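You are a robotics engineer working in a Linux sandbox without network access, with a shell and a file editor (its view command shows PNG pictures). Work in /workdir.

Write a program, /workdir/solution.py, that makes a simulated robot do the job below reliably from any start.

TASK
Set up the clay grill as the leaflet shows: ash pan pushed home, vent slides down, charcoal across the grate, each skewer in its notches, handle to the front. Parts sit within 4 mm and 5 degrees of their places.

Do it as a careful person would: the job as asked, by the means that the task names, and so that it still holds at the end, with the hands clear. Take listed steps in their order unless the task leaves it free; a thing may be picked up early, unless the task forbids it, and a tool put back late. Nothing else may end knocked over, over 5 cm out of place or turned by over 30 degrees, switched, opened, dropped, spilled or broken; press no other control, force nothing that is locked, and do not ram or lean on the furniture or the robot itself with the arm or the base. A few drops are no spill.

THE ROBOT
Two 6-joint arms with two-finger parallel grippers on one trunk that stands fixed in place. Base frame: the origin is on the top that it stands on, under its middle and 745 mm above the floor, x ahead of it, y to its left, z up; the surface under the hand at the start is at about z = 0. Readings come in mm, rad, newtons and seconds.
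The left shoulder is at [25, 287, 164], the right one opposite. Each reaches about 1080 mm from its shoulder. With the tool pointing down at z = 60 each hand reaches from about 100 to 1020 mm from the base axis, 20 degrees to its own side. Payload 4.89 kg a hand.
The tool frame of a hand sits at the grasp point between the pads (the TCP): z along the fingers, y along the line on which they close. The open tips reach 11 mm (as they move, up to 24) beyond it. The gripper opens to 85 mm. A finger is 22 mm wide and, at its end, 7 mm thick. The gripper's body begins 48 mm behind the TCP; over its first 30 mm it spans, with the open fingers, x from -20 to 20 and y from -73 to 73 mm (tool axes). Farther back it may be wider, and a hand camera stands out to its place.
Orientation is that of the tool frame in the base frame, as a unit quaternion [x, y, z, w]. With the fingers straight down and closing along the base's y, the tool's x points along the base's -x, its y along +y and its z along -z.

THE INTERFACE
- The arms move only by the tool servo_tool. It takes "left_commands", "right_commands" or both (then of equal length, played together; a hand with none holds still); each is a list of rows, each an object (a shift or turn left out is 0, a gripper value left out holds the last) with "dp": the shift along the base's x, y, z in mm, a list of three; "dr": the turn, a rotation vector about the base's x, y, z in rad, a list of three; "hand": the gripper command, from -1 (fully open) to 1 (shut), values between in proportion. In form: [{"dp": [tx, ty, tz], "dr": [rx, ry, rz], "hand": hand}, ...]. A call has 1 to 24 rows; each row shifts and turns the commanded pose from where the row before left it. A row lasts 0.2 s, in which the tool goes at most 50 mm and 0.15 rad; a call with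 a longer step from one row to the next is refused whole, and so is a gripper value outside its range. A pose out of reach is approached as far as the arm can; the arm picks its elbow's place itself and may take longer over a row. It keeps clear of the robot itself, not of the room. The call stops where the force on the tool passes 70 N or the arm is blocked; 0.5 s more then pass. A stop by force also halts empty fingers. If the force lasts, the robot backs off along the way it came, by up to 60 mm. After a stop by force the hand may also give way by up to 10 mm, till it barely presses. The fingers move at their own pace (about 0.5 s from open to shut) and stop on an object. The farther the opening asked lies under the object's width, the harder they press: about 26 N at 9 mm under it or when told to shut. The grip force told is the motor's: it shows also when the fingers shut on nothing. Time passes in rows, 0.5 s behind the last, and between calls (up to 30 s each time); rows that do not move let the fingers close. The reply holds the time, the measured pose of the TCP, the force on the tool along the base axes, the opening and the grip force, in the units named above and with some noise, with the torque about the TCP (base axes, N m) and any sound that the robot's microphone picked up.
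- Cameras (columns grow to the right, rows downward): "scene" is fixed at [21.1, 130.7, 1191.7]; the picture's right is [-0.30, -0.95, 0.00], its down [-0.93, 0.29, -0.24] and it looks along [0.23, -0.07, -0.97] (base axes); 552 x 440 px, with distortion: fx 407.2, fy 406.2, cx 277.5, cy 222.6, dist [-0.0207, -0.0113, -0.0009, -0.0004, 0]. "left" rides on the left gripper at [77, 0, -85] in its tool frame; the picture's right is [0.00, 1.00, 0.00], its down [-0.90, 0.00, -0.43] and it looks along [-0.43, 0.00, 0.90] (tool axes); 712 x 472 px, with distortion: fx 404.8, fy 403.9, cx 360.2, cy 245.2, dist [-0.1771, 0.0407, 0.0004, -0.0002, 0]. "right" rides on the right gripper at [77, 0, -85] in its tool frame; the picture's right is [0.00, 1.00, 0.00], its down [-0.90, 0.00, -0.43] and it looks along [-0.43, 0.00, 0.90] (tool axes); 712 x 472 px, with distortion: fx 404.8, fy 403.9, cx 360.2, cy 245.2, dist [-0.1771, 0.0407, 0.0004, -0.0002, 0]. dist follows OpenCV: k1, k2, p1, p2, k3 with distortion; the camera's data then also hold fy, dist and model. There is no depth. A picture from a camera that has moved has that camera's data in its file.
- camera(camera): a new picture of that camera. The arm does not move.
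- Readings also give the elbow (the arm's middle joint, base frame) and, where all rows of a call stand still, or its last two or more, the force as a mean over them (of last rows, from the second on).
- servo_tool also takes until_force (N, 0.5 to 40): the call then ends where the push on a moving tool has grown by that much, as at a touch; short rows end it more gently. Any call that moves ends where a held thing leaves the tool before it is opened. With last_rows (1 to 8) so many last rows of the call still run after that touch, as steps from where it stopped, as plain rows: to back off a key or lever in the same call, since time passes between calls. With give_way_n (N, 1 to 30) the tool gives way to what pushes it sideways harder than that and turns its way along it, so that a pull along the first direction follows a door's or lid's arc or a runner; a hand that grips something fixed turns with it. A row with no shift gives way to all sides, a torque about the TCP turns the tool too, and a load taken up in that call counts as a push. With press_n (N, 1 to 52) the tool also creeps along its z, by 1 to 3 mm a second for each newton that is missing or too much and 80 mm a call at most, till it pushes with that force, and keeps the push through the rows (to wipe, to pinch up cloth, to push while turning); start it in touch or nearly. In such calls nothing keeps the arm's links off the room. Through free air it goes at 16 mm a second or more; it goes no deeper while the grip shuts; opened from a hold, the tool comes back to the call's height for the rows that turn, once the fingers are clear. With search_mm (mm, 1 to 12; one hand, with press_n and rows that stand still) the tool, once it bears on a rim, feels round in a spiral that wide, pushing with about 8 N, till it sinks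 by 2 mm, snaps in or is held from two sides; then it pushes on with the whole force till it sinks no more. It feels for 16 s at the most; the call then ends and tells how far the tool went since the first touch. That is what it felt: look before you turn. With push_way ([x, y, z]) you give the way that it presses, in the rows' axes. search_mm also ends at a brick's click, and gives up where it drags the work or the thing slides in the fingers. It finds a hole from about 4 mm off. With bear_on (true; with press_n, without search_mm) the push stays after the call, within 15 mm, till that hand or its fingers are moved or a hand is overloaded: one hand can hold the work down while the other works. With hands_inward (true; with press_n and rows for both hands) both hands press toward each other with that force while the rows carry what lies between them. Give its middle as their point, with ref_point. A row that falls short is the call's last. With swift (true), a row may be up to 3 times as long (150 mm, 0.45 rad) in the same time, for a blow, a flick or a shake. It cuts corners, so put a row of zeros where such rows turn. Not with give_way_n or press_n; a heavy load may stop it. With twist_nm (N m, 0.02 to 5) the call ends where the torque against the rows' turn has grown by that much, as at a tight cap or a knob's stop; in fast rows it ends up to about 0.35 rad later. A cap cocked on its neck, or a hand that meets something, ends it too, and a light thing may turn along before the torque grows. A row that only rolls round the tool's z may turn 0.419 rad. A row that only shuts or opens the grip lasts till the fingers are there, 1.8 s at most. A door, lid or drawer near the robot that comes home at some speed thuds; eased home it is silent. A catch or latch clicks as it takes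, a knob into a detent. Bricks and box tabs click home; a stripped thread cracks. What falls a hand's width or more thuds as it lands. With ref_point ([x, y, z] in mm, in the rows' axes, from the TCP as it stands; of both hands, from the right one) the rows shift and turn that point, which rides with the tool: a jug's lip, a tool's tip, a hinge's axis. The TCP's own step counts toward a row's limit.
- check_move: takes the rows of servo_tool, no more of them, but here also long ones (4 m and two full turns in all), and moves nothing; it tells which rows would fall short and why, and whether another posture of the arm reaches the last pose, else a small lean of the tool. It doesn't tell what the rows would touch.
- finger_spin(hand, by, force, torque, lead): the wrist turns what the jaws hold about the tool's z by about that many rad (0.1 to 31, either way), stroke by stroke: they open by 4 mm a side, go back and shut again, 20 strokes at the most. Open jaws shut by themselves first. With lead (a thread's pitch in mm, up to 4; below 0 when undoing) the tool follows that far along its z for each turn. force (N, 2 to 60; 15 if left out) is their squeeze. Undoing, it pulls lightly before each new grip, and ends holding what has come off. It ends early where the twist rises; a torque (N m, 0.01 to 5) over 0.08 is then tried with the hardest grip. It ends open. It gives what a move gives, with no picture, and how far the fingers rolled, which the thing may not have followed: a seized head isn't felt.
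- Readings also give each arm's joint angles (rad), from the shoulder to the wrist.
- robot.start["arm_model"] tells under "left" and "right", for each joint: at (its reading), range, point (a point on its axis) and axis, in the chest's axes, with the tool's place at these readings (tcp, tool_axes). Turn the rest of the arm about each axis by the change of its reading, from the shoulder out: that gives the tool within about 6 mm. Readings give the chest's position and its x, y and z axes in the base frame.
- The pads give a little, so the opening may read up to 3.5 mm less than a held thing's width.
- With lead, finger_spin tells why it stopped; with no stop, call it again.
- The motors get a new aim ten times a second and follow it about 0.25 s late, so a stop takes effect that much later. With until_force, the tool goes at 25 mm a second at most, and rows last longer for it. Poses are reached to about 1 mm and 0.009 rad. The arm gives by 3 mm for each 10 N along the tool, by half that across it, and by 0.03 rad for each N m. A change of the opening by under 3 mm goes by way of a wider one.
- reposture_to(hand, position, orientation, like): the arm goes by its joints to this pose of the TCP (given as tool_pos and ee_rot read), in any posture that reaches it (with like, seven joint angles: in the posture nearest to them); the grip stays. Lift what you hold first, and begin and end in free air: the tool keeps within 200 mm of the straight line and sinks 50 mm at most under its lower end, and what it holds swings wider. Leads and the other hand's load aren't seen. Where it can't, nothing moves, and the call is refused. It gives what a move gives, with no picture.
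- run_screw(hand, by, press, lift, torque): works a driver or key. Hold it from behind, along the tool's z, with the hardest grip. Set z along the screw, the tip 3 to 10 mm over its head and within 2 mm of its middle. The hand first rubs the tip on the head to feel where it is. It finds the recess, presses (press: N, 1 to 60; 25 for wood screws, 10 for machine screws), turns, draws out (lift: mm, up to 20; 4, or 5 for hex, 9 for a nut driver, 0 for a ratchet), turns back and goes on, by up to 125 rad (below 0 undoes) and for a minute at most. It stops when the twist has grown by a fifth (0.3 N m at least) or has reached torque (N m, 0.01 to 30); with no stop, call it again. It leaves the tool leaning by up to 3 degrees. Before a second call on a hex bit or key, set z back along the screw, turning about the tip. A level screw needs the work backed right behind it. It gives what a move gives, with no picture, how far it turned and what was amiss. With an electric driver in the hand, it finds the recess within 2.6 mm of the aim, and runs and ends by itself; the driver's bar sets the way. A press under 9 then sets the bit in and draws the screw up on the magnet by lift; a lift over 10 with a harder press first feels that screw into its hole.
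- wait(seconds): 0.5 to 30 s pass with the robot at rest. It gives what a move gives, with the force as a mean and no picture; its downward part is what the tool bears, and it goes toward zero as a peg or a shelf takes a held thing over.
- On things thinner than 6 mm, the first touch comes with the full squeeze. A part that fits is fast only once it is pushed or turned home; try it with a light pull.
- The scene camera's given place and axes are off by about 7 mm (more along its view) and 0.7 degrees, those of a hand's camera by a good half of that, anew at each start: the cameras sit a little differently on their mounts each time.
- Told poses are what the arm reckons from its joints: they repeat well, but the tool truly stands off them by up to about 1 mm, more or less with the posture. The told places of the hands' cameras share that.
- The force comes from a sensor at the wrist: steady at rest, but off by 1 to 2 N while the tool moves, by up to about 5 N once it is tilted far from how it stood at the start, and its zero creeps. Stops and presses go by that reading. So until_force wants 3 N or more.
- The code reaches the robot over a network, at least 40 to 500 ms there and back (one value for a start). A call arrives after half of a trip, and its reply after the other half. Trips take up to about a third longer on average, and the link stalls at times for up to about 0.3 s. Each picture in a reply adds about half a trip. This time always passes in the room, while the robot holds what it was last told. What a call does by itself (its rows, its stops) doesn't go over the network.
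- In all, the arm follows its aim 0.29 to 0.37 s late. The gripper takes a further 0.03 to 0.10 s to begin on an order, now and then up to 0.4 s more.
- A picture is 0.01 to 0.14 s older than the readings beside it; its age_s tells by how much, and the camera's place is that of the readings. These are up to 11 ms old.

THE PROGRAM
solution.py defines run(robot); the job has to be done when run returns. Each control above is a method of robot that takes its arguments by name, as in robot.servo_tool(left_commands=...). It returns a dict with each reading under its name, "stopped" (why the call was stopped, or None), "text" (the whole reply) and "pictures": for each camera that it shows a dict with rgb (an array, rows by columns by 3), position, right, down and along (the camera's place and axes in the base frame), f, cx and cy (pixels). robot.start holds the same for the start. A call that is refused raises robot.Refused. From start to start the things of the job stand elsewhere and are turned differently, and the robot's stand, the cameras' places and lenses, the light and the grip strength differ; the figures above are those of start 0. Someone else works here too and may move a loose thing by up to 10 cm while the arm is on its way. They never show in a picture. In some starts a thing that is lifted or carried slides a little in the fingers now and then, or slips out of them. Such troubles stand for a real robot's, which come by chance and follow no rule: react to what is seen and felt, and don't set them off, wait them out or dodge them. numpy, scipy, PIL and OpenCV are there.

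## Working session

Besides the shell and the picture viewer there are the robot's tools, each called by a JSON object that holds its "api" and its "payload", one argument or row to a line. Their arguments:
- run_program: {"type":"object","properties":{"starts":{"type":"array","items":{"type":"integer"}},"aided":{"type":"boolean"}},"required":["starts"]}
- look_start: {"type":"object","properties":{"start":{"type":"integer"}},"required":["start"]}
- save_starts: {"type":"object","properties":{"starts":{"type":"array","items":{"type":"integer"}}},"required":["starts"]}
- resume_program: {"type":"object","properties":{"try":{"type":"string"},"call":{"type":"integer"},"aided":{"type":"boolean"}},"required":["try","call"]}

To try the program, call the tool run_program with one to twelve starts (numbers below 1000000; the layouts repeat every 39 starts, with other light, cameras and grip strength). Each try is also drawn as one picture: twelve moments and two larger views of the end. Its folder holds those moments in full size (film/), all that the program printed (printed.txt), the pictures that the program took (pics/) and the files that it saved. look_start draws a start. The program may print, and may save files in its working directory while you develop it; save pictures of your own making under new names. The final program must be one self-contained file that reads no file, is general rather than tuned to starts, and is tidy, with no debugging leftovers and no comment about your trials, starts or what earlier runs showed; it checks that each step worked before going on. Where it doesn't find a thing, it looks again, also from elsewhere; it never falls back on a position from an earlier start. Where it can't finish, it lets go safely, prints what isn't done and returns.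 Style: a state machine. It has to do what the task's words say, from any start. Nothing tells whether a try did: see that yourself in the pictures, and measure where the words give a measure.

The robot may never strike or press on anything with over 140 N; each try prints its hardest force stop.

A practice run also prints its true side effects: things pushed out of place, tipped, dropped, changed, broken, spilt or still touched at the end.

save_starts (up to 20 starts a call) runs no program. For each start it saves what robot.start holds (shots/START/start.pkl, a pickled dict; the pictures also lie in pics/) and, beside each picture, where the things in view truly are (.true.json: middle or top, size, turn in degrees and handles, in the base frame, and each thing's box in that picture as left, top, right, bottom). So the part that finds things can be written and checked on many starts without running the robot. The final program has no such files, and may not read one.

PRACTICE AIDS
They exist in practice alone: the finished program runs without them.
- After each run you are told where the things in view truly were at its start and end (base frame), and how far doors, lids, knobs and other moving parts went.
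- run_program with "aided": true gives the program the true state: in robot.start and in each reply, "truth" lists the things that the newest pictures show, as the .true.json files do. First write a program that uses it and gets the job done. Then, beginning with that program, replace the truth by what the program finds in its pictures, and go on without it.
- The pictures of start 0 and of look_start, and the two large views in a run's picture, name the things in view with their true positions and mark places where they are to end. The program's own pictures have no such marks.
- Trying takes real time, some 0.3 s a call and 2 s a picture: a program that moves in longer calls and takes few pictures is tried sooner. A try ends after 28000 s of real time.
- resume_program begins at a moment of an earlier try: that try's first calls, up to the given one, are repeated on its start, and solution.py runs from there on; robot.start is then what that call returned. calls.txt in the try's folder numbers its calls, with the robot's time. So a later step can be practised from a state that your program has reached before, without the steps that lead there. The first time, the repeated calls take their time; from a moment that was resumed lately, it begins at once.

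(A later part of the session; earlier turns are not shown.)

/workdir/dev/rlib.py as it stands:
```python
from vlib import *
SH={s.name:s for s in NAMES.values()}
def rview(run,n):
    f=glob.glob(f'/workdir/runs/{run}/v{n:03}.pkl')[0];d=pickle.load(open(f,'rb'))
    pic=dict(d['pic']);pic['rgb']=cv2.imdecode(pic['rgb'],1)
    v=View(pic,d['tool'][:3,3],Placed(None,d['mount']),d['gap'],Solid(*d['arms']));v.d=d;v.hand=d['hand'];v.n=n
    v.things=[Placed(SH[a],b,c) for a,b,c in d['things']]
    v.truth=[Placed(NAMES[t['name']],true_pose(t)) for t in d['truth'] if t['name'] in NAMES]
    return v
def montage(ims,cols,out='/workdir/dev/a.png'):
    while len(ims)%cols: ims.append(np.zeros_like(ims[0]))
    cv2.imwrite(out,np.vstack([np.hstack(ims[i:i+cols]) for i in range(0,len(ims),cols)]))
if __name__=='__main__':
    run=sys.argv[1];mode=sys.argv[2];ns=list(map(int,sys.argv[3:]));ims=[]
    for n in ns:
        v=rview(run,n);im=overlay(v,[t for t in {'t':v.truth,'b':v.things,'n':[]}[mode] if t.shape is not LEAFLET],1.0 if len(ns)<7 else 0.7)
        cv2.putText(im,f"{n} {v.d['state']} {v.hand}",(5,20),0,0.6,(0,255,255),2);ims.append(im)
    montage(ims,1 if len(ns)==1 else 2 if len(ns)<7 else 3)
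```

{"api": "run_program", "payload": {
  "starts": [2,3,6,19,35,37,0,38],
  "aided": true
}}

```text
start 2: the program ran to its end; ended at 802 s after 381 calls; force stops 0; side effects: none; picture: runs/018_start2/film.png
truly, at the start (base frame, mm): clay grill middle [466.0, 23.0, 58.0], turned -97.0 degrees; ash pan middle [278.0, 35.0, 15.0], turned -93.0 degrees; fire grate middle [253.0, 283.0, 11.0], turned -118.0 degrees; charcoal log middle [241.0, -413.0, 18.0], turned -29.0 degrees; charcoal log middle [230.0, -139.0, 18.0], turned -177.0 degrees; vent slide middle [343.0, -201.0, 22.0], turned -104.0 degrees; vent slide middle [447.0, -148.0, 22.0], turned 88.0 degrees; rim frame middle [437.0, 353.0, 13.0], turned -89.0 degrees; notched bar middle [561.0, 311.0, 8.0], turned -91.0 degrees; notched bar middle [645.0, -186.0, 8.0], turned -175.0 degrees; dumpling skewer middle [461.0, -336.0, 18.0], turned -102.0 degrees; leek skewer middle [463.0, -444.0, 12.0], turned 129.0 degrees; meatball skewer middle [472.0, -286.0, 18.0], turned -102.0 degrees; square dish middle [462.0, -337.0, 6.0], turned -102.0 degrees; leaflet middle [694.0, 302.0, 133.0], turned -89.0 degrees
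truly, at the end (base frame, mm): clay grill middle [466.0, 23.0, 58.0], turned -97.0 degrees; ash pan middle [441.0, 25.0, 41.0], turned -97.0 degrees; fire grate middle [466.0, 25.0, 69.0], turned -97.0 degrees; charcoal log middle [466.0, 24.0, 82.0], turned 83.0 degrees; charcoal log middle [473.0, 91.0, 82.0], turned -97.0 degrees; charcoal log middle [458.0, -39.0, 82.0], turned -97.0 degrees; vent slide middle [449.0, -117.0, 52.0], turned -97.0 degrees; rim frame middle [467.0, 23.0, 116.0], turned -97.0 degrees; notched bar middle [521.0, 17.0, 127.0], turned -97.0 degrees; notched bar middle [413.0, 30.0, 127.0], turned -97.0 degrees; dumpling skewer middle [459.0, 91.0, 130.0], turned -97.0 degrees; leek skewer middle [451.0, 25.0, 130.0], turned -97.0 degrees; meatball skewer middle [441.0, -40.0, 130.0], turned -97.0 degrees
The grill is set up.
calls 381 pics 82 time 801.9 cpu 49.490766149

start 3: the program ran to its end; ended at 786 s after 398 calls; force stops 0; side effects: none; picture: runs/018_start3/film.png
truly, at the start (base frame, mm): clay grill middle [445.0, -158.0, 58.0], turned -87.0 degrees; ash pan middle [236.0, -131.0, 15.0], turned 17.0 degrees; fire grate middle [179.0, 98.0, 11.0], turned -111.0 degrees; charcoal log middle [264.0, -442.0, 18.0], turned 14.0 degrees; charcoal log middle [217.0, -331.0, 18.0], turned -41.0 degrees; vent slide middle [315.0, -283.0, 22.0], turned -85.0 degrees; vent slide middle [485.0, -360.0, 22.0], turned 108.0 degrees; rim frame middle [368.0, 167.0, 13.0], turned -87.0 degrees; notched bar middle [522.0, 151.0, 8.0], turned -88.0 degrees; notched bar middle [670.0, -415.0, 8.0], turned -128.0 degrees; dumpling skewer middle [428.0, -547.0, 18.0], turned -72.0 degrees; leek skewer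 middle [444.0, -596.0, 16.0], turned -72.0 degrees; meatball skewer middle [412.0, -497.0, 18.0], turned -72.0 degrees; square dish middle [429.0, -546.0, 6.0], turned -72.0 degrees; leaflet middle [691.0, 53.0, 133.0], turned -88.0 degrees
truly, at the end (base frame, mm): clay grill middle [446.0, -158.0, 58.0], turned -87.0 degrees; ash pan middle [420.0, -159.0, 41.0], turned -87.0 degrees; fire grate middle [446.0, -158.0, 69.0], turned -88.0 degrees; charcoal log middle [449.0, -224.0, 82.0], turned -88.0 degrees; charcoal log middle [443.0, -93.0, 82.0], turned -87.0 degrees; charcoal log middle [445.0, -158.0, 82.0], turned -88.0 degrees; vent slide middle [453.0, -298.0, 52.0], turned -87.0 degrees; vent slide middle [439.0, -17.0, 52.0], turned 93.0 degrees; rim frame middle [446.0, -158.0, 116.0], turned -88.0 degrees; notched bar middle [392.0, -161.0, 127.0], turned -88.0 degrees; notched bar middle [501.0, -157.0, 127.0], turned -88.0 degrees; dumpling skewer middle [426.0, -93.0, 130.0], turned -88.0 degrees; leek skewer middle [430.0, -160.0, 130.0], turned -88.0 degrees; meatball skewer middle [432.0, -226.0, 130.0], turned -88.0 degrees; pine panel middle [406.0, 550.0, 78.0], turned -90.0 degrees; maple panel middle [355.0, 550.0, 78.0], turned -90.0 degrees
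Setback: the right hand stopped on its way: the arm fell short
Setback: the left hand stopped on its way: the arm fell short
Setback: the right hand stopped on its way: the arm fell short
The grill is set up.
calls 398 pics 81 time 785.9 cpu 50.273321322

start 6: the program ran to its end; ended at 846 s after 412 calls; force stops 0; side effects: none; picture: runs/018_start6/film.png
truly, at the start (base frame, mm): clay grill middle [410.0, -70.0, 58.0], turned -90.0 degrees; ash pan middle [220.0, -19.0, 15.0], turned 84.0 degrees; fire grate middle [155.0, 223.0, 11.0], turned -112.0 degrees; charcoal log middle [187.0, -215.0, 18.0], turned -18.0 degrees; vent slide middle [331.0, -265.0, 22.0], turned -54.0 degrees; vent slide middle [434.0, -266.0, 22.0], turned 87.0 degrees; rim frame middle [353.0, 231.0, 13.0], turned -91.0 degrees; notched bar middle [480.0, 285.0, 8.0], turned -99.0 degrees; notched bar middle [557.0, -200.0, 8.0], turned 104.0 degrees; dumpling skewer middle [439.0, -440.0, 18.0], turned -101.0 degrees; leek skewer middle [429.0, -491.0, 16.0], turned -101.0 degrees; meatball skewer middle [449.0, -389.0, 18.0], turned -101.0 degrees; square dish middle [440.0, -440.0, 6.0], turned -101.0 degrees; leaflet middle [638.0, 200.0, 133.0], turned -91.0 degrees
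truly, at the end (base frame, mm): clay grill middle [410.0, -70.0, 58.0], turned -90.0 degrees; ash pan middle [385.0, -70.0, 41.0], turned -90.0 degrees; fire grate middle [411.0, -71.0, 69.0], turned -90.0 degrees; charcoal log middle [410.0, -5.0, 82.0], turned 89.0 degrees; charcoal log middle [411.0, -70.0, 82.0], turned -89.0 degrees; charcoal log middle [409.0, -138.0, 82.0], turned -91.0 degrees; vent slide middle [410.0, 71.0, 52.0], turned 90.0 degrees; vent slide middle [410.0, -211.0, 52.0], turned -90.0 degrees; rim frame middle [411.0, -70.0, 116.0], turned -90.0 degrees; notched bar middle [356.0, -71.0, 127.0], turned -90.0 degrees; notched bar middle [465.0, -71.0, 127.0], turned 90.0 degrees; dumpling skewer middle [393.0, -6.0, 130.0], turned -90.0 degrees; leek skewer middle [394.0, -70.0, 130.0], turned -90.0 degrees; meatball skewer middle [393.0, -136.0, 130.0], turned -90.0 degrees; pine panel middle [400.0, 650.0, 78.0], turned -90.0 degrees; pine panel middle [356.0, 650.0, 78.0], turned -90.0 degrees
The grill is set up.
calls 412 pics 85 time 846.1 cpu 52.154314003

start 19: the program ran to its end; ended at 864 s after 440 calls; force stops 0; side effects: none; picture: runs/018_start19/film.png
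truly, at the start (base frame, mm): clay grill middle [479.0, 33.0, 58.0], turned 71.0 degrees; ash pan middle [261.0, 6.0, 15.0], turned -93.0 degrees; fire grate middle [209.0, 259.0, 11.0], turned -118.0 degrees; charcoal log middle [222.0, -183.0, 18.0], turned -61.0 degrees; charcoal log middle [65.0, -232.0, 18.0], turned -38.0 degrees; vent slide middle [383.0, -155.0, 22.0], turned -89.0 degrees; vent slide middle [514.0, -160.0, 22.0], turned 108.0 degrees; rim frame middle [422.0, 343.0, 13.0], turned -95.0 degrees; notched bar middle [565.0, 369.0, 8.0], turned -97.0 degrees; notched bar middle [664.0, -206.0, 8.0], turned -110.0 degrees; dumpling skewer middle [425.0, -315.0, 18.0], turned -90.0 degrees; leek skewer middle [529.0, -468.0, 11.0], turned 85.0 degrees; meatball skewer middle [425.0, -263.0, 18.0], turned -90.0 degrees; leaflet middle [699.0, 280.0, 133.0], turned -90.0 degrees; square dish middle [427.0, -315.0, 6.0], turned -90.0 degrees
truly, at the end (base frame, mm): clay grill middle [479.0, 33.0, 58.0], turned 71.0 degrees; ash pan middle [503.0, 24.0, 41.0], turned 71.0 degrees; fire grate middle [479.0, 35.0, 69.0], turned -109.0 degrees; charcoal log middle [459.0, -28.0, 82.0], turned -109.0 degrees; charcoal log middle [505.0, 103.0, 82.0], turned -110.0 degrees; charcoal log middle [64.0, -234.0, 18.0], turned -38.0 degrees; vent slide middle [433.0, -100.0, 52.0], turned -109.0 degrees; rim frame middle [416.0, 338.0, 13.0], turned -90.0 degrees; notched bar middle [565.0, 369.0, 8.0], turned -97.0 degrees; notched bar middle [664.0, -206.0, 8.0], turned -110.0 degrees; dumpling skewer middle [437.0, -305.0, 18.0], turned -91.0 degrees; leek skewer middle [529.0, -468.0, 11.0], turned 85.0 degrees; meatball skewer middle [426.0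, -263.0, 18.0], turned -90.0 degrees; square dish middle [427.0, -315.0, 6.0], turned -90.0 degrees
Setback: the left hand stopped on its way: stopped in row 8 (left hand): the held thing left the to
Setback: the left hand stopped on its way: the arm fell short
Setback: the log has left the fingers
Setback: the fingers read 22.0 mm on the log
Setback: the log is not where it was seen
Setback: the fingers read 22.0 mm on the log
Setback: the log is not where it was seen
Setback: the right hand stopped on its way: the arm fell short
Setback: the right hand stopped on its way: the arm fell short
Setback: the right hand stopped on its way: the arm fell short
Setback: the right hand stopped on its way: the arm fell short
Setback: the right hand stopped on its way: the arm fell short
Setback: the right hand stopped on its way: the arm fell short
Setback: the right hand stopped on its way: the arm fell short
Setback: the right hand stopped on its way: the arm fell short
Setback: the right hand stopped on its way: the arm fell short
Setback: the right hand stopped on its way: the arm fell short
Setback: the right hand stopped on its way: the arm fell short
Setback: the right hand stopped on its way: the arm fell short
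Setback: the right hand stopped on its way: the arm fell short
Setback: the left hand stopped on its way: the arm fell short
Not done: right log, middle log, rim frame, back bar, front bar, dumpling skewer, leek ske
calls 440 pics 106 time 864.3 cpu 65.154959798

start 35: the program ran to its end; ended at 790 s after 388 calls; force stops 0; side effects: none; picture: runs/018_start35/film.png
truly, at the start (base frame, mm): clay grill middle [450.0, 14.0, 58.0], turned -92.0 degrees; ash pan middle [252.0, 64.0, 15.0], turned -82.0 degrees; fire grate middle [184.0, 288.0, 11.0], turned -96.0 degrees; charcoal log middle [157.0, -147.0, 18.0], turned 98.0 degrees; charcoal log middle [284.0, -104.0, 18.0], turned -97.0 degrees; charcoal log middle [265.0, -438.0, 18.0], turned -34.0 degrees; vent slide middle [275.0, -181.0, 22.0], turned -58.0 degrees; vent slide middle [436.0, -167.0, 22.0], turned 115.0 degrees; rim frame middle [445.0, 300.0, 13.0], turned -94.0 degrees; notched bar middle [557.0, 330.0, 8.0], turned -90.0 degrees; notched bar middle [564.0, -114.0, 8.0], turned -91.0 degrees; dumpling skewer middle [439.0, -304.0, 18.0], turned -90.0 degrees; leek skewer middle [394.0, -451.0, 11.0], turned 2.0 degrees; meatball skewer middle [438.0, -252.0, 18.0], turned -90.0 degrees; square dish middle [440.0, -304.0, 6.0], turned -90.0 degrees; leaflet middle [675.0, 253.0, 133.0], turned -90.0 degrees
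truly, at the end (base frame, mm): clay grill middle [450.0, 14.0, 58.0], turned -92.0 degrees; ash pan middle [425.0, 14.0, 41.0], turned -92.0 degrees; fire grate middle [450.0, 15.0, 69.0], turned -92.0 degrees; charcoal log middle [448.0, -50.0, 82.0], turned 88.0 degrees; charcoal log middle [452.0, 80.0, 82.0], turned -92.0 degrees; charcoal log middle [450.0, 14.0, 82.0], turned 88.0 degrees; vent slide middle [456.0, 155.0, 52.0], turned 88.0 degrees; vent slide middle [445.0, -127.0, 52.0], turned -92.0 degrees; rim frame middle [451.0, 13.0, 116.0], turned -92.0 degrees; notched bar middle [506.0, 10.0, 127.0], turned -92.0 degrees; notched bar middle [396.0, 15.0, 127.0], turned -93.0 degrees; dumpling skewer middle [436.0, 79.0, 130.0], turned -92.0 degrees; leek skewer middle [433.0, 12.0, 130.0], turned -93.0 degrees; meatball skewer middle [432.0, -54.0, 130.0], turned -93.0 degrees
Setback: the left hand stopped on its way: stopped in row 8 (left hand): the force on the tool chan
The grill is set up.
calls 388 pics 81 time 789.5 cpu 48.477284899

start 37: the program ran to its end; ended at 922 s after 442 calls; force stops 0; side effects: none; picture: runs/018_start37/film.png
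truly, at the start (base frame, mm): clay grill middle [450.0, 19.0, 58.0], turned -88.0 degrees; ash pan middle [239.0, 123.0, 15.0], turned 170.0 degrees; fire grate middle [209.0, 335.0, 11.0], turned 94.0 degrees; charcoal log middle [296.0, -43.0, 18.0], turned 146.0 degrees; charcoal log middle [131.0, -126.0, 18.0], turned 173.0 degrees; vent slide middle [280.0, -172.0, 22.0], turned -71.0 degrees; vent slide middle [473.0, -165.0, 22.0], turned 104.0 degrees; rim frame middle [449.0, 323.0, 13.0], turned -91.0 degrees; notched bar middle [552.0, 325.0, 8.0], turned -93.0 degrees; notched bar middle [647.0, -134.0, 8.0], turned 98.0 degrees; dumpling skewer middle [386.0, -315.0, 18.0], turned -102.0 degrees; leek skewer middle [373.0, -422.0, 12.0], turned 109.0 degrees; meatball skewer middle [397.0, -264.0, 18.0], turned -102.0 degrees; square dish middle [387.0, -315.0, 6.0], turned -102.0 degrees; leaflet middle [687.0, 303.0, 133.0], turned -92.0 degrees
truly, at the end (base frame, mm): clay grill middle [450.0, 19.0, 58.0], turned -88.0 degrees; ash pan middle [424.0, 19.0, 41.0], turned -88.0 degrees; fire grate middle [450.0, 21.0, 69.0], turned -87.0 degrees; charcoal log middle [454.0, -45.0, 82.0], turned 93.0 degrees; charcoal log middle [449.0, 20.0, 82.0], turned 93.0 degrees; charcoal log middle [446.0, 87.0, 82.0], turned -87.0 degrees; vent slide middle [444.0, 160.0, 52.0], turned 92.0 degrees; vent slide middle [456.0, -121.0, 52.0], turned -88.0 degrees; rim frame middle [450.0, 19.0, 116.0], turned -88.0 degrees; notched bar middle [395.0, 16.0, 127.0], turned -88.0 degrees; notched bar middle [504.0, 21.0, 127.0], turned 92.0 degrees; dumpling skewer middle [431.0, 84.0, 130.0], turned -87.0 degrees; leek skewer middle [577.0, -325.0, 11.0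], turned 120.0 degrees; meatball skewer middle [397.0, -264.0, 18.0], turned -102.0 degrees; square dish middle [387.0, -315.0, 6.0], turned -102.0 degrees
Setback: there is no way to the leek skewer
Setback: there is no way to the leek skewer
Setback: there is no way to the leek skewer
Setback: there is no way to the leek skewer
Setback: there is no way to the leek skewer
Setback: there is no way to the leek skewer
Setback: there is no way to the leek skewer
Setback: there is no way to the leek skewer
Setback: there is no way to the leek skewer
Setback: there is no way to the leek skewer
Setback: there is no way to the leek skewer
Setback: there is no way to the leek skewer
Setback: there is no way to the leek skewer
Setback: there is no way to the leek skewer
Setback: there is no way to the leek skewer
Setback: there is no way to the leek skewer
Setback: there is no way to the leek skewer
Setback: there is no way to the leek skewer
Setback: there is no way to the leek skewer
Setback: there is no way to the leek skewer
Not done: leek skewer, meatball skewer
calls 442 pics 81 time 921.9 cpu 88.053267041

start 0: the program ran to its end; ended at 3008 s after 1553 calls; force stops 0; side effects: none; picture: runs/018_start0/film.png
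truly, at the start (base frame, mm): clay grill middle [445.0, -33.0, 58.0], turned 81.0 degrees; ash pan middle [262.0, -55.0, 15.0], turned -90.0 degrees; fire grate middle [204.0, 316.0, 11.0], turned -94.0 degrees; charcoal log middle [112.0, 114.0, 18.0], turned -3.0 degrees; charcoal log middle [104.0, -136.0, 18.0], turned -131.0 degrees; charcoal log middle [195.0, -212.0, 18.0], turned -174.0 degrees; vent slide middle [335.0, -239.0, 22.0], turned -97.0 degrees; vent slide middle [434.0, -221.0, 22.0], turned 110.0 degrees; rim frame middle [372.0, 269.0, 13.0], turned 92.0 degrees; notched bar middle [518.0, 331.0, 8.0], turned -91.0 degrees; notched bar middle [615.0, -309.0, 8.0], turned -108.0 degrees; dumpling skewer middle [318.0, -376.0, 18.0], turned -86.0 degrees; leek skewer middle [341.0, -484.0, 12.0], turned -119.0 degrees; meatball skewer middle [315.0, -324.0, 18.0], turned -86.0 degrees; leaflet middle [649.0, 230.0, 133.0], turned -90.0 degrees; square dish middle [319.0, -376.0, 6.0], turned -86.0 degrees
truly, at the end (base frame, mm): clay grill middle [414.0, -28.0, 58.0], turned 83.0 degrees; ash pan middle [470.0, -36.0, 41.0], turned 81.0 degrees; fire grate middle [204.0, 316.0, 11.0], turned -94.0 degrees; charcoal log middle [112.0, 114.0, 18.0], turned -3.0 degrees; charcoal log middle [104.0, -136.0, 18.0], turned -131.0 degrees; charcoal log middle [195.0, -212.0, 18.0], turned -174.0 degrees; vent slide middle [335.0, -239.0, 22.0], turned -97.0 degrees; vent slide middle [434.0, -221.0, 22.0], turned 110.0 degrees; rim frame middle [372.0, 269.0, 13.0], turned 92.0 degrees; notched bar middle [516.0, 331.0, 8.0], turned -93.0 degrees; notched bar middle [615.0, -309.0, 8.0], turned -108.0 degrees; dumpling skewer middle [318.0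, -376.0, 18.0], turned -86.0 degrees; leek skewer middle [341.0, -484.0, 12.0], turned -119.0 degrees; meatball skewer middle [315.0, -324.0, 18.0], turned -86.0 degrees; pine panel middle [401.0, 700.0, 78.0], turned -90.0 degrees; pine panel middle [357.0, 700.0, 78.0], turned -90.0 degrees
Setback: the ash pan stays 98 mm short of its place
Setback: the ash pan lies 5 mm and 6 degrees off its place
Setback: the ash pan is not seen in its place
Setback: the right hand stopped on its way: stopped in row 7 (right hand): the arm was blocked (han
Setback: the right hand stopped on its way: stopped in row 7 (right hand): the arm was blocked (han
Setback: the right hand stopped on its way: stopped in row 7 (right hand): the arm was blocked (han
Setback: the right hand stopped on its way: stopped in row 7 (right hand): the arm was blocked (han
Setback: the right hand stopped on its way: stopped in row 7 (right hand): the arm was blocked (han
Setback: the right hand stopped on its way: stopped in row 7 (right hand): the arm was blocked (han
Setback: the right hand stopped on its way: stopped in row 7 (right hand): the arm was blocked (han
Setback: the right hand stopped on its way: stopped in row 7 (right hand): the arm was blocked (han
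Setback: the right hand stopped on its way: stopped in row 7 (right hand): the arm was blocked (han
Setback: the right hand stopped on its way: stopped in row 7 (right hand): the arm was blocked (han
Setback: the right hand stopped on its way: stopped in row 7 (right hand): the arm was blocked (han
Setback: the right hand stopped on its way: stopped in row 7 (right hand): the arm was blocked (han
Setback: the right hand stopped on its way: stopped in row 7 (right hand): the arm was blocked (han
Setback: the right hand stopped on its way: stopped in row 7 (right hand): the arm was blocked (han
Setback: the right hand stopped on its way: stopped in row 7 (right hand): the arm was blocked (han
Setback: the right hand stopped on its way: stopped in row 7 (right hand): the arm was blocked (han
Setback: the right hand stopped on its way: stopped in row 7 (right hand): the arm was blocked (han
Not done: ash pan, right vent slide, left vent slide, grate, left log, right log, middle l
calls 1553 pics 668 time 3008.4 cpu 255.984162755

start 38: the program ran to its end; ended at 683 s after 381 calls; force stops 0; side effects: none; picture: runs/018_start38/film.png
truly, at the start (base frame, mm): clay grill middle [470.0, -285.0, 58.0], turned 90.0 degrees; ash pan middle [266.0, -208.0, 15.0], turned -62.0 degrees; fire grate middle [188.0, 46.0, 11.0], turned -64.0 degrees; charcoal log middle [200.0, -682.0, 18.0], turned 64.0 degrees; charcoal log middle [292.0, -595.0, 18.0], turned -91.0 degrees; charcoal log middle [255.0, -497.0, 18.0], turned 21.0 degrees; vent slide middle [315.0, -383.0, 22.0], turned -104.0 degrees; vent slide middle [432.0, -480.0, 22.0], turned 96.0 degrees; rim frame middle [416.0, 70.0, 13.0], turned -103.0 degrees; notched bar middle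 [546.0, -10.0, 8.0], turned -87.0 degrees; notched bar middle [611.0, -609.0, 8.0], turned 81.0 degrees; dumpling skewer middle [450.0, -604.0, 18.0], turned -88.0 degrees; leek skewer middle [425.0, -768.0, 11.0], turned -60.0 degrees; meatball skewer middle [448.0, -552.0, 18.0], turned -88.0 degrees; leaflet middle [690.0, 7.0, 133.0], turned -92.0 degrees; square dish middle [451.0, -604.0, 6.0], turned -88.0 degrees
truly, at the end (base frame, mm): clay grill middle [469.0, -285.0, 58.0], turned 90.0 degrees; ash pan middle [495.0, -285.0, 41.0], turned 90.0 degrees; fire grate middle [470.0, -284.0, 69.0], turned -90.0 degrees; charcoal log middle [470.0, -219.0, 82.0], turned 90.0 degrees; charcoal log middle [470.0, -351.0, 82.0], turned -89.0 degrees; charcoal log middle [469.0, -284.0, 82.0], turned 90.0 degrees; vent slide middle [469.0, -426.0, 52.0], turned -90.0 degrees; vent slide middle [470.0, -144.0, 52.0], turned 90.0 degrees; rim frame middle [469.0, -285.0, 116.0], turned -90.0 degrees; notched bar middle [414.0, -285.0, 127.0], turned -90.0 degrees; notched bar middle [524.0, -284.0, 127.0], turned 90.0 degrees; dumpling skewer middle [484.0, -350.0, 130.0], turned 90.0 degrees; leek skewer middle [486.0, -285.0, 130.0], turned 91.0 degrees; meatball skewer middle [486.0, -219.0, 130.0], turned 90.0 degrees
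The grill is set up.
calls 381 pics 83 time 683.1 cpu 47.740601912
```

```bash
cd /workdir
cut -c1-200 runs/018_start0/log.txt | head -90
```

```text
   found [('rim fr', 371, 270, 92), ('ash pa', 261, -54, -89), ('grate', 203, 317, 86), ('log', 104, -135, 49), ('log', 111, 114, -3), ('log', 194, -211, 6), ('notche', 517, 331, 89), ('notche', 614, 
[33 t=69] PLAN ash pan at [261.4 -53.6   0. ] -> ash pan right lean 22 x [-0.   0.9  0.4] open 29.6 cost 8.8 cpu 1.0
    fit v[15] ash pan s=0.92 last=[0.92, 286.85] d=[ 0.2 -1.1 -0.2] r=[0.  0.  0.1] vs truth [-0.2  0.3 -0.2] yaw 0.6 tilt 0.0/0
    fit v[15, 16] ash pan s=0.94 last=[0.95, 281.71] d=[-0.   0.1 -0.1] r=[ 0.  0. -0.] vs truth [-0.2  0.4 -0.3] yaw 0.6 tilt 0.0/0
    gap 7.9
    fit v[17] ash pan held s=0.92 last=[0.92, 264.4] d=[-0.4 -0.1  0.3] r=[ 0.  -0.  -0.2] vs truth [-1.1  0.8 -0.4] yaw -0.0 tilt 0.3/0
    fit v[17] grill s=0.00 last=[0.0, 0.0] d=[0. 0. 0.] r=[0. 0. 0.] vs truth [-0.9  0.2  3.5] yaw 0.5 tilt 0.0/0
      stop: stopped in row 11 (right hand): touch [-0.3  0.9 -2. ] at [  0.9 -22.3   0.4] [-0.2 -0.2 -0.4] []
    not seated, try 1
   MOVED align leaflet [633.0, 234.0, 133.0] -95.0 tilt 0
    fit v[18] ash pan held s=0.87 last=[0.87, 264.4] d=[-0.1  0.6  0.2] r=[-0.  -0.2  0.5] vs truth [-0.6  1.1 -0.3] yaw -0.2 tilt 0.2/0
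    fit v[18] grill s=0.00 last=[0.0, 0.0] d=[0. 0. 0.] r=[0. 0. 0.] vs truth [ 1.1 -0.8  3.5] yaw -0.5 tilt 0.0/0
      stop: stopped in row 10 (right hand): touch [-1.5  1.4 -0.6] at [  0.7 -29.7   2.7] [ 0.2 -0.2 -0.4] []
    not seated, try 2
   MOVED align clay grill [441.0, -33.0, 58.0] 82.0 tilt 0
    fit v[19] ash pan held s=0.87 last=[0.87, 265.8] d=[-0.3  0.   0.4] r=[ 0.  -0.5  0. ] vs truth [-0.7  1.1  0.3] yaw -0.1 tilt 0.6/1
    fit v[19] grill s=0.00 last=[0.0, 0.0] d=[0. 0. 0.] r=[0. 0. 0.] vs truth [3.1 0.2 3.5] yaw -0.5 tilt 0.0/0
      stop: stopped in row 12 (right hand): touch [-0.3  0.8 -3.4] at [  1.2 -20.5   0.9] [-0.1  0.3 -0.1] []
    not seated, try 3
    fit v[20] ash pan held s=0.87 last=[0.87, 266.8] d=[-0.2  0.   0.4] r=[-0.  -0.3  0.1] vs truth [-0.9  1.2 -0.6] yaw -0.3 tilt 0.5/1
    fit v[20] grill s=0.00 last=[0.0, 0.0] d=[0. 0. 0.] r=[0. 0. 0.] vs truth [5.1 0.2 3.5] yaw -1.5 tilt 0.0/0
      stop: stopped in row 14 (right hand): touch [-1.8  0.3 -0.7] at [  -3.3 -106.8    5. ] [-0.1 -0.3  0.2] []
    not seated, try 4
   MOVED align clay grill [436.0, -33.0, 58.0] 81.0 tilt 0
    fit v[21] ash pan held s=0.87 last=[0.87, 268.2] d=[-0.2 -0.6  0.1] r=[ 0.2 -0.2 -0.5] vs truth [-0.4  1.2  0.3] yaw 0.0 tilt 0.4/1
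    fit v[21] grill s=0.00 last=[0.0, 0.0] d=[0. 0. 0.] r=[0. 0. 0.] vs truth [8.1 0.2 3.5] yaw 0.5 tilt 0.0/0
      stop: stopped in row 15 (right hand): touch [-2.1 -0.2 -0.9] at [ -0.8 -99.4   5.2] [-0.2  0.1  0.2] []
    not seated, try 5
   MOVED align clay grill [432.0, -32.0, 58.0] 79.0 tilt 0
    fit v[22] ash pan held s=0.87 last=[0.87, 268.2] d=[-0.1 -0.   0.1] r=[ 0.  -0.2 -0. ] vs truth [-1.1  0.6 -0.4] yaw -0.5 tilt 0.2/0
    fit v[22] grill s=0.00 last=[0.0, 0.0] d=[0. 0. 0.] r=[0. 0. 0.] vs truth [12.1 -0.8  3.5] yaw 2.5 tilt 0.0/0
      stop: stopped in row 16 (right hand): touch [-0.9  0.5 -1.5] at [  0.6 -98.9   5.5] [ 0.2  0.1 -0.6] []
Setback: the ash pan stays 98 mm short of its place
      stop: stopped in row 9 (right hand): touch [-1.4  0.1  0.8] at [  -4.  -128.4  -26. ] [ 0.3  0.  -4.7] []
   MOVED find_parts clay grill [428.0, -31.0, 58.0] 81.0 tilt 0
   MOVED find_parts ash pan [596.0, -60.0, 15.0] 77.0 tilt 0
   found [('ash pa', 595, -59, 77)] cpu 0.5
[86 t=209] PLAN ash pan at [594.6 -58.9   0. ] -> ash pan right lean 30 x [-0.   0.9  0.5] open 29.6 cost 7.6 cpu 1.0
    fit v[24] ash pan s=0.96 last=[0.96, 306.52] d=[ 0.9 -0.3  0.6] r=[ 0.   0.  -0.1] vs truth [-0.7  0.8  0.6] yaw -0.3 tilt 0.0/0
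    fit v[24, 25] ash pan s=0.96 last=[0.95, 298.25] d=[-0.1 -0.1 -0.3] r=[0. 0. 0.] vs truth [-0.8  0.7  0.3] yaw -0.3 tilt 0.0/0
    gap 7.9
    fit v[26] ash pan held s=0.88 last=[0.88, 285.0] d=[-0.4  0.1  0.4] r=[-0.3  0.1 -0.2] vs truth [-0.8  1.  -0.3] yaw -0.3 tilt 0.4/0
    fit v[26] grill s=0.00 last=[0.0, 0.0] d=[0. 0. 0.] r=[0. 0. 0.] vs truth [16.1 -1.8  3.5] yaw 0.5 tilt 0.0/0
    seated off [0.6 0.3 1. ] [-0.3  0.2 -0. ] force [ 3.  -3.6 -1.3] tries 0
   MOVED verify leaflet [625.0, 234.0, 133.0] -98.0 tilt 0
    fit v[27, 28] grill s=0.31 last=[0.41, 181.0] d=[1.5 0.9 0. ] r=[0. 0. 1.] vs truth [19.6 -1.9  3.5] yaw 0.5 tilt 0.0/0
    fit v[27, 28] ash pan s=0.79 last=[0.8, 307.77] d=[4.5 0.3 0.4] r=[ 1.8  5.5 -0.5] vs truth [-1.6  0.4 -0.7] yaw -0.0 tilt 5.8/3
Setback: the ash pan lies 5 mm and 6 degrees off its place
   found [] cpu 0.0
[114 t=257] PLAN ash pan at [473.1 -36.2  26.4] -> ash pan right lean 26 x [-0.   0.9  0.4] open 29.6 cost 7.1 cpu 1.3
    fit v[29] ash pan s=0.77 last=[0.77, 205.66] d=[-0.2  0.3  0.1] r=[ 0.   0.  -0.1] vs truth [-1.8  0.7 -0.6] yaw -0.1 tilt 5.8/3
    fit v[29, 30] ash pan s=0.75 last=[0.72, 193.17] d=[0.3 0.2 0.3] r=[ 0. -0.  0.] vs truth [-1.5  0.9 -0.3] yaw -0.1 tilt 5.8/3
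    gap 7.9
    fit v[31] ash pan held s=0.86 last=[0.86, 277.0] d=[-2.1 -1.1  0.7] r=[ 0.4 -2.1  0.3] vs truth [-0.2  0.1 -2.3] yaw -0.5 tilt 2.1/2
    fit v[31] grill s=0.00 last=[0.0, 0.0] d=[0. 0. 0.] r=[0. 0. 0.] vs truth [18.1 -2.8  3.5] yaw -0.5 tilt 0.0/0
    fit v[32] ash pan held s=0.86 last=[0.86, 277.0] d=[ 0. -0.  0.] r=[-0. -0. -0.] vs truth [-1.1 -0.4 -2.2] yaw -0.5 tilt 0.2/1
    fit v[32] grill s=0.00 last=[0.0, 0.0] d=[0. 0. 0.] r=[0. 0. 0.] vs truth [18.1 -2.8  3.5] yaw -0.5 tilt 0.0/0
      stop: stopped in row 18 (right hand): touch [-1.8  0.  -1.1] at [ -0.4 -89.6   4.7] [-0.  -0.3  0.3] []
    not seated, try 1
   MOVED align clay grill [420.0, -30.0, 58.0] 80.0 tilt 0
    fit v[33] ash pan held s=0.86 last=[0.86, 281.4] d=[-0.2 -0.5  0.2] r=[ 0.1 -0.2 -0.3] vs truth [-1.  -0.4 -2.6] yaw -0.4 tilt 0.1/0
    fit v[33] grill s=0.00 last=[0.0, 0.0] d=[0. 0. 0.] r=[0. 0. 0.] vs truth [24.1 -2.8  3.5] yaw 1.5 tilt 0.0/0
      stop: stopped in row 20 (right hand): touch [-2.   0.7 -1.7] at [  0.6 -81.4   4.4] [ 0.3 -0.1 -0.8] []
    not seated, try 2
   MOVED align clay grill [415.0, -28.0, 58.0] 83.0 tilt 0
    fit v[34] ash pan held s=0.85 last=[0.85, 279.4] d=[-0.2  0.6 -0. ] r=[-0.2 -0.2  0.4] vs truth [-0.4 -0.4 -2.6] yaw -0.1 tilt 0.5/1
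    fit v[34] grill s=0.00 last=[0.0, 0.0] d=[0. 0. 0.] r=[0. 0. 0.] vs truth [29.1 -4.8  3.5] yaw -1.5 tilt 0.0/0
    seated off [1.4 0.6 0.9] [-0.2  0.4 -0.5] force [ 2.7 -3.2 -3. ] tries 2
   MOVED verify leaflet [618.0, 234.0, 133.0] -100.0 tilt 0
    fit v[35, 36] grill s=0.33 last=[0.28, 172.0] d=[8.6 0.3 0. ] r=[0.  0.  0.3] vs truth [38.7 -4.4  3.5] yaw -1.2 tilt 0.0/0
    fit v[35, 36] ash pan s=0.54 last=[0.59, 325.7] d=[ 1.2  2.3 12.4] r=[1.6 5.1 0. ] vs truth [ 1.9  0.5 12.3] yaw -0.5 tilt 5.3/0
Setback: the ash pan is not seen in its place
      stop: stopped in row 7 (right hand): the arm was blocked (hand on something outside); the commanded pose is now the measured one [-1.4  0.   0.4] at  []
Setback: the right hand stopped on its way: stopped in row 7 (right hand): the arm was blocked (hand on something outside); the commanded pose is now the measured one
   MOVED find_parts leaflet [629.0, 235.0, 133.0] -97.0 tilt 0
      stop: stopped in row 7 (right hand): the arm was blocked (hand on something outside); the commanded pose is now the measured one [-1.6  0.5  0.6] at  []
Setback: the right hand stopped on its way: stopped in row 7 (right hand): the arm was blocked (hand on something outside); the commanded pose is now the measured one
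      stop: stopped in row 7 (right hand): the arm was blocked (hand on something outside); the commanded pose is now the measured one [-1.7  0.4  0.6] at  []
Setback: the right hand stopped on its way: stopped in row 7 (right hand): the arm was blocked (hand on something outside); the commanded pose is now the measured one
      stop: stopped in row 7 (right hand): the arm was blocked (hand on something outside); the commanded pose is now the measured one [-1.  -0.1  0.7] at  []
Setback: the right hand stopped on its way: stopped in row 7 (right hand): the arm was blocked (hand on something outside); the commanded pose is now the measured one
      stop: stopped in row 7 (right hand): the arm was blocked (hand on something outside); the commanded pose is now the measured one [-1.7  0.2  0.7] at  []
Setback: the right hand stopped on its way: stopped in row 7 (right hand): the arm was blocked (hand on something outside); the commanded pose is now the measured one
      stop: stopped in row 7 (right hand): the arm was blocked (hand on something outside); the commanded pose is now the measured one [-1.5  0.5  0.1] at  []
Setback: the right hand stopped on its way: stopped in row 7 (right hand): the arm was blocked (hand on something outside); the commanded pose is now the measured one
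      stop: stopped in row 7 (right hand): the arm was blocked (hand on something outside); the commanded pose is now the measured one [-1.8  0.1  0.2] at  []
Setback: the right hand stopped on its way: stopped in row 7 (right hand): the arm was blocked (hand on something outside); the commanded pose is now the measured one
      stop: stopped in row 7 (right hand): the arm was blocked (hand on something outside); the commanded pose is now the measured one [-1.1  0.2  0. ] at  []
Setback: the right hand stopped on its way: stopped in row 7 (right hand): the arm was blocked (hand on something outside); the commanded pose is now the measured one
      stop: stopped in row 7 (right hand): the arm was blocked (hand on something outside); the commanded pose is now the measured one [-1.4  0.9  0.4] at  []
```

```bash
cd /workdir; grep -n "" runs/018_start0/calls.txt | sed -n '40,60p' | cut -c1-260; ls runs/018_start0/film; cd dev; OMP_NUM_THREADS=1 python rlib.py 018_start0 b 17 18 27 28
```

```text
40:40 106.5 s camera
41:41 108.0 s servo_tool
42:42 109.0 s servo_tool
43:43 109.1 s camera
44:44 111.6 s servo_tool
45:45 112.8 s servo_tool
46:46 114.1 s servo_tool
47:47 117.2 s servo_tool
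48:48 122.8 s servo_tool
49:49 124.7 s servo_tool
50:50 127.2 s servo_tool
51:51 127.3 s camera
52:52 128.5 s servo_tool
53:53 134.1 s servo_tool
54:54 137.0 s servo_tool
55:55 142.1 s servo_tool
56:56 142.2 s camera
57:57 143.9 s servo_tool
58:58 149.4 s servo_tool
59:59 151.9 s servo_tool
60:60 156.7 s servo_tool
00_0s.png
01_55s.png
02_152s.png
03_241s.png
04_469s.png
05_728s.png
06_1011s.png
07_1247s.png
08_1710s.png
09_2114s.png
10_2745s.png
11_3008s.png
```

View /workdir/dev/a.png

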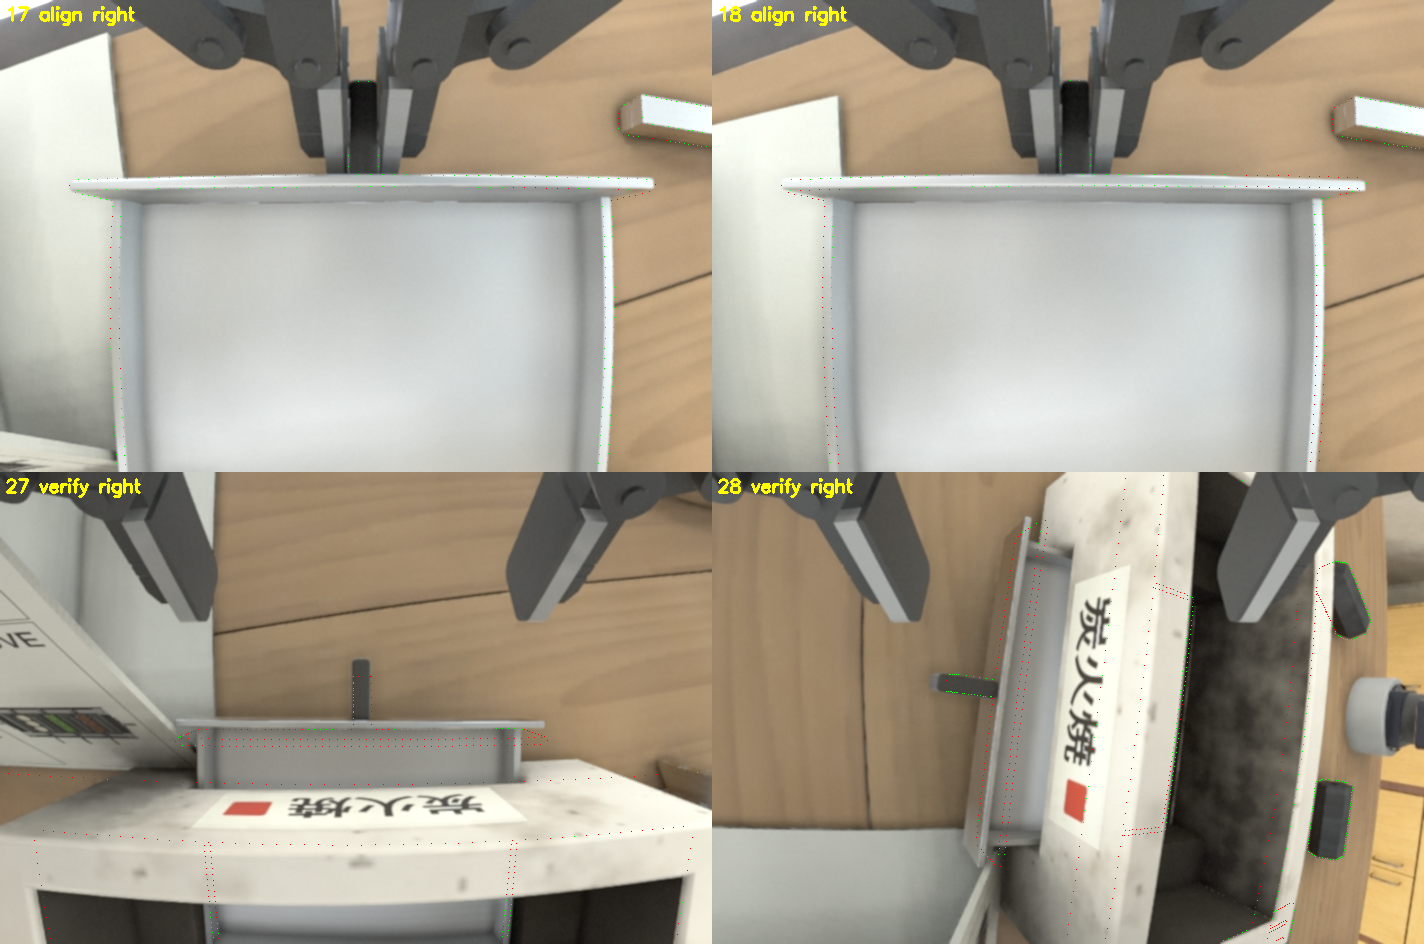

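View /workdir/runs/018_start0/film.png

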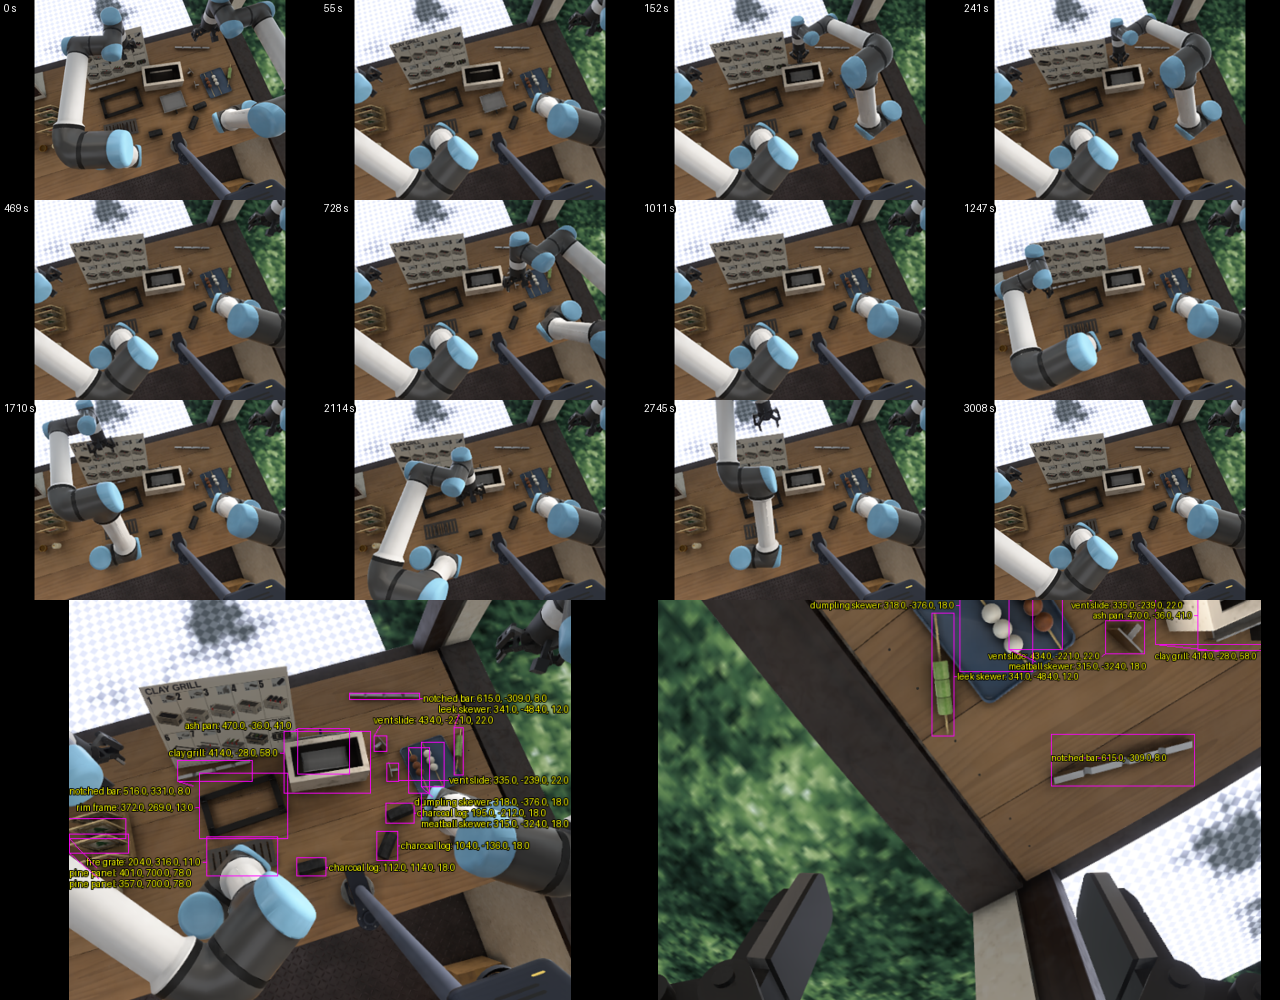

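```bash
cd /workdir; grep -v "^    fit" runs/018_start19/log.txt | cut -c1-230 | head -70; echo; grep -B3 -A3 Setback runs/018_start3/log.txt | cut -c1-220
```

```text
   found [('rim fr', 421, 343, 85), ('ash pa', 261, 6, -93), ('grate', 209, 259, 62), ('log', 223, -183, 119), ('log', 244, -424, 159), ('log', 66, -232, 142), ('notche', 565, 369, 83), ('notche', 665, -205, 70), ('dish', 428, -31
[33 t=72] PLAN ash pan at [261.5   5.6   0. ] -> ash pan left lean 18 x [-0.   1.   0.3] open 29.6 cost 7.3 cpu 1.0
    gap 8.0
      stop: stopped in row 9 (left hand): touch [ 2.2  1.1 -0.8] at [-1.2  0.1  1.3] [-0.   0.2  0. ] []
    seated off [-1.2  0.1  1.3] [-0.   0.2  0. ] force [ 2.2  1.1 -0.8] tries 0
    VERIFY ash pan [-0.4 -0.3  0.9] [-0.3  0.1 -0.1]
[60 t=140] PLAN vent slide at [ 383.6 -154.4    0. ] -> right vent slide left lean 25 x [-0.9  0.   0.4] open 28 cost 3.8 cpu 1.5
    gap 10.1
      stop: stopped in row 9 (left hand): touch [1.1 0.1 0.1] at [ 0.  -0.5  0.4] [0.2 0.3 0.1] []
    seated off [ 0.  -0.5  0.4] [0.2 0.3 0.1] force [1.1 0.1 0.1] tries 0
    VERIFY right vent slide [ 2.5 -0.9 -0.5] [ 0.  -0.   0.1]
[89 t=193] PLAN vent slide at [ 514.6 -159.2    0. ] -> left vent slide left lean 0 x [-1.  0. -0.] open 28 cost 11.4 cpu 0.4
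    gap 10.1
      stop: stopped in row 9 (left hand): touch [1.1 0.1 0.5] at [-0.7  0.4 -0.1] [-0.  -0.1 -0.1] []
    seated off [-0.7  0.4 -0.1] [-0.  -0.1 -0.1] force [1.1 0.1 0.5] tries 0
    VERIFY left vent slide [-0.5  0.2 -0.7] [-0.  -0.2  0.2]
[115 t=240] PLAN grate at [208.8 258.8   0. ] -> grate right lean 0 x [-0. -1. -0.] open 85 cost 2.3 cpu 0.3
    gap 70.0
      stop: stopped in row 9 (right hand): touch [ 0.2  0.1 -4.8] at [0.  1.1 0.5] [ 0.2 -0.1  0. ] []
    seated off [0.  1.1 0.5] [ 0.2 -0.1  0. ] force [ 0.2  0.1 -4.8] tries 0
    VERIFY grate [0.4 0.3 0.3] [-0.  -0.1  0. ]
[148 t=308] PLAN log at [ 223.2 -183.2   17.8] -> left log right lean 0 x [ 0.  1. -0.] open 63 cost 3.9 cpu 1.1
    gap 40.9
      stop: stopped in row 11 (right hand): touch [0.4 0.2 0.7] at [ 0.6 -0.8  0. ] [ 0.4 -0.5 -0.2] []
    seated off [ 0.6 -0.8  0. ] [ 0.4 -0.5 -0.2] force [0.4 0.2 0.7] tries 0
    VERIFY left log [ 2.1 -0.8  0.2] [ 0.1  0.1 -0.1]
[173 t=354] PLAN log at [ 244.3 -424.    17.8] -> [ 240.  -279.5] left lean 30 x [0.  0.9 0.5] open 63 cost 9.5 cpu 1.7
    gap 40.9
      stop: stopped in row 13 (left hand): touch [ 0.7 -0.3  0.7] at [-0.1 -0.3  0.2] [-0.3 -0.1 -0. ] []
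    seated off [-0.1 -0.3  0.2] [-0.3 -0.1 -0. ] force [ 0.7 -0.3  0.7] tries 0
[197 t=405] PLAN log at [ 240.  -279.5   17.8] -> right log left lean 0 x [-0. -1. -0.] open 63 cost 4.1 cpu 1.2
   MOVED approach charcoal log [239.0, -280.0, 18.0] -30.0 tilt 0
    gap 40.9
      stop: stopped in row 8 (left hand): the held thing left the tool; the commanded pose is now the measured one [ 0.7 -0.1  0.1] at [-387.5   64.4   -7.4] [ -3.7  -0.1 -69.4] []
Setback: the left hand stopped on its way: stopped in row 8 (left hand): the held thing left the tool; the commanded pose is now the measured one
   MOVED find_parts charcoal log [309.0, -286.0, 18.0] 166.0 tilt 120
   found [('log', 309, -286, 166)] cpu 0.3
[220 t=449] PLAN log at [ 308.9 -285.6   17.8] -> right log left lean 10 x [-0.  -1.   0.2] open 63 cost 7.5 cpu 0.8
Setback: the left hand stopped on its way: the arm fell short
   found [] cpu 0.0
[228 t=466] PLAN log at [ 308.9 -285.6   17.8] -> right log right lean 10 x [ 0.   1.  -0.2] open 63 cost 7.6 cpu 0.6
   MOVED approach dumpling skewer [437.0, -305.0, 18.0] -91.0 tilt 45
    gap 35.7
      stop: stopped in row 11 (right hand): touch [-0.1 -0.2 -0.2] at [-0.4 -0.5  1. ] [ 0.   0.1 -0.2] []
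Setback: the log has left the fingers
   MOVED find_parts charcoal log [505.0, 103.0, 82.0] -110.0 tilt 120
   found [('log', 485, 309, -1)] cpu 0.2
[255 t=517] PLAN log at [485.4 309.2  17.8] -> right log right lean 0 x [-0. -1. -0.] open 63 cost 6.8 cpu 1.0
Setback: the fingers read 22.0 mm on the log
   MOVED find_parts rim frame [416.0, 338.0, 13.0] -90.0 tilt 0
   found [('log', 483, 329, 0)] cpu 2.3
[296 t=600] PLAN log at [483.4 329.   17.8] -> right log right lean 0 x [ 0.  1. -0.] open 63 cost 5.2 cpu 1.5
Setback: the log is not where it was seen
   found [('log', 483, 332, 0)] cpu 2.1
[331 t=670] PLAN log at [483.5 332.1  17.8] -> right log left lean 0 x [ 0.  1. -0.] open 63 cost 5.2 cpu 1.2
Setback: the fingers read 22.0 mm on the log
   found [('log', 484, 327, 0)] cpu 2.4
[367 t=734] PLAN log at [484.4 327.1  17.8] -> right log left lean 10 x [-0.  -1.  -0.2] open 63 cost 6.6 cpu 1.4
Setback: the log is not where it was seen
   found [('log', 466, 297, 0)] cpu 2.4
[397 t=790] PLAN log at [  65.6 -232.4   17.8] -> [ 240.  -239.5] left lean 30 x [0.  0.9 0.5] open 63 cost 10.3 cpu 1.9
    gap 40.9
Setback: the right hand stopped on its way: the arm fell short
Setback: the right hand stopped on its way: the arm fell short
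Setback: the right hand stopped on its way: the arm fell short
Setback: the right hand stopped on its way: the arm fell short
Setback: the right hand stopped on its way: the arm fell short
Setback: the right hand stopped on its way: the arm fell short
Setback: the right hand stopped on its way: the arm fell short
Setback: the right hand stopped on its way: the arm fell short

    fit v[33, 34] grate s=0.92 last=[0.95, 418.66] d=[ 0.5 -0.2 -0.1] r=[-0.1  0.1 -0.3] vs truth [ 0.1 -0.5 -0.1] yaw 0.4 tilt 0.1/0
    VERIFY grate [0.2 0.5 1. ] [-0.1 -0.1 -0.3]
[147 t=313] PLAN log at [ 216.7 -331.6   17.8] -> left log left lean 10 x [-0.  -1.  -0.2] open 63 cost 5.0 cpu 0.8
Setback: the right hand stopped on its way: the arm fell short
   found [] cpu 0.0
[154 t=325] PLAN log at [ 216.7 -331.6   17.8] -> left log right lean 20 x [0.  0.9 0.3] open 63 cost 6.9 cpu 0.8
Setback: the left hand stopped on its way: the arm fell short
   found [] cpu 0.0
[158 t=330] PLAN log at [ 216.7 -331.6   17.8] -> left log left lean 20 x [-0.  -0.9 -0.3] open 63 cost 6.9 cpu 0.8
Setback: the right hand stopped on its way: the arm fell short
   found [] cpu 0.0
[165 t=339] PLAN log at [ 216.7 -331.6   17.8] -> left log left lean 20 x [0.  0.9 0.3] open 63 cost 6.9 cpu 0.8
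    fit v[35] log s=0.98 last=[0.98, 136.99] d=[-0.   0.8 -0.8] r=[0.  0.  0.1] vs truth [-0.3  0.2 -1. ] yaw 0.7 tilt 0.0/0
```

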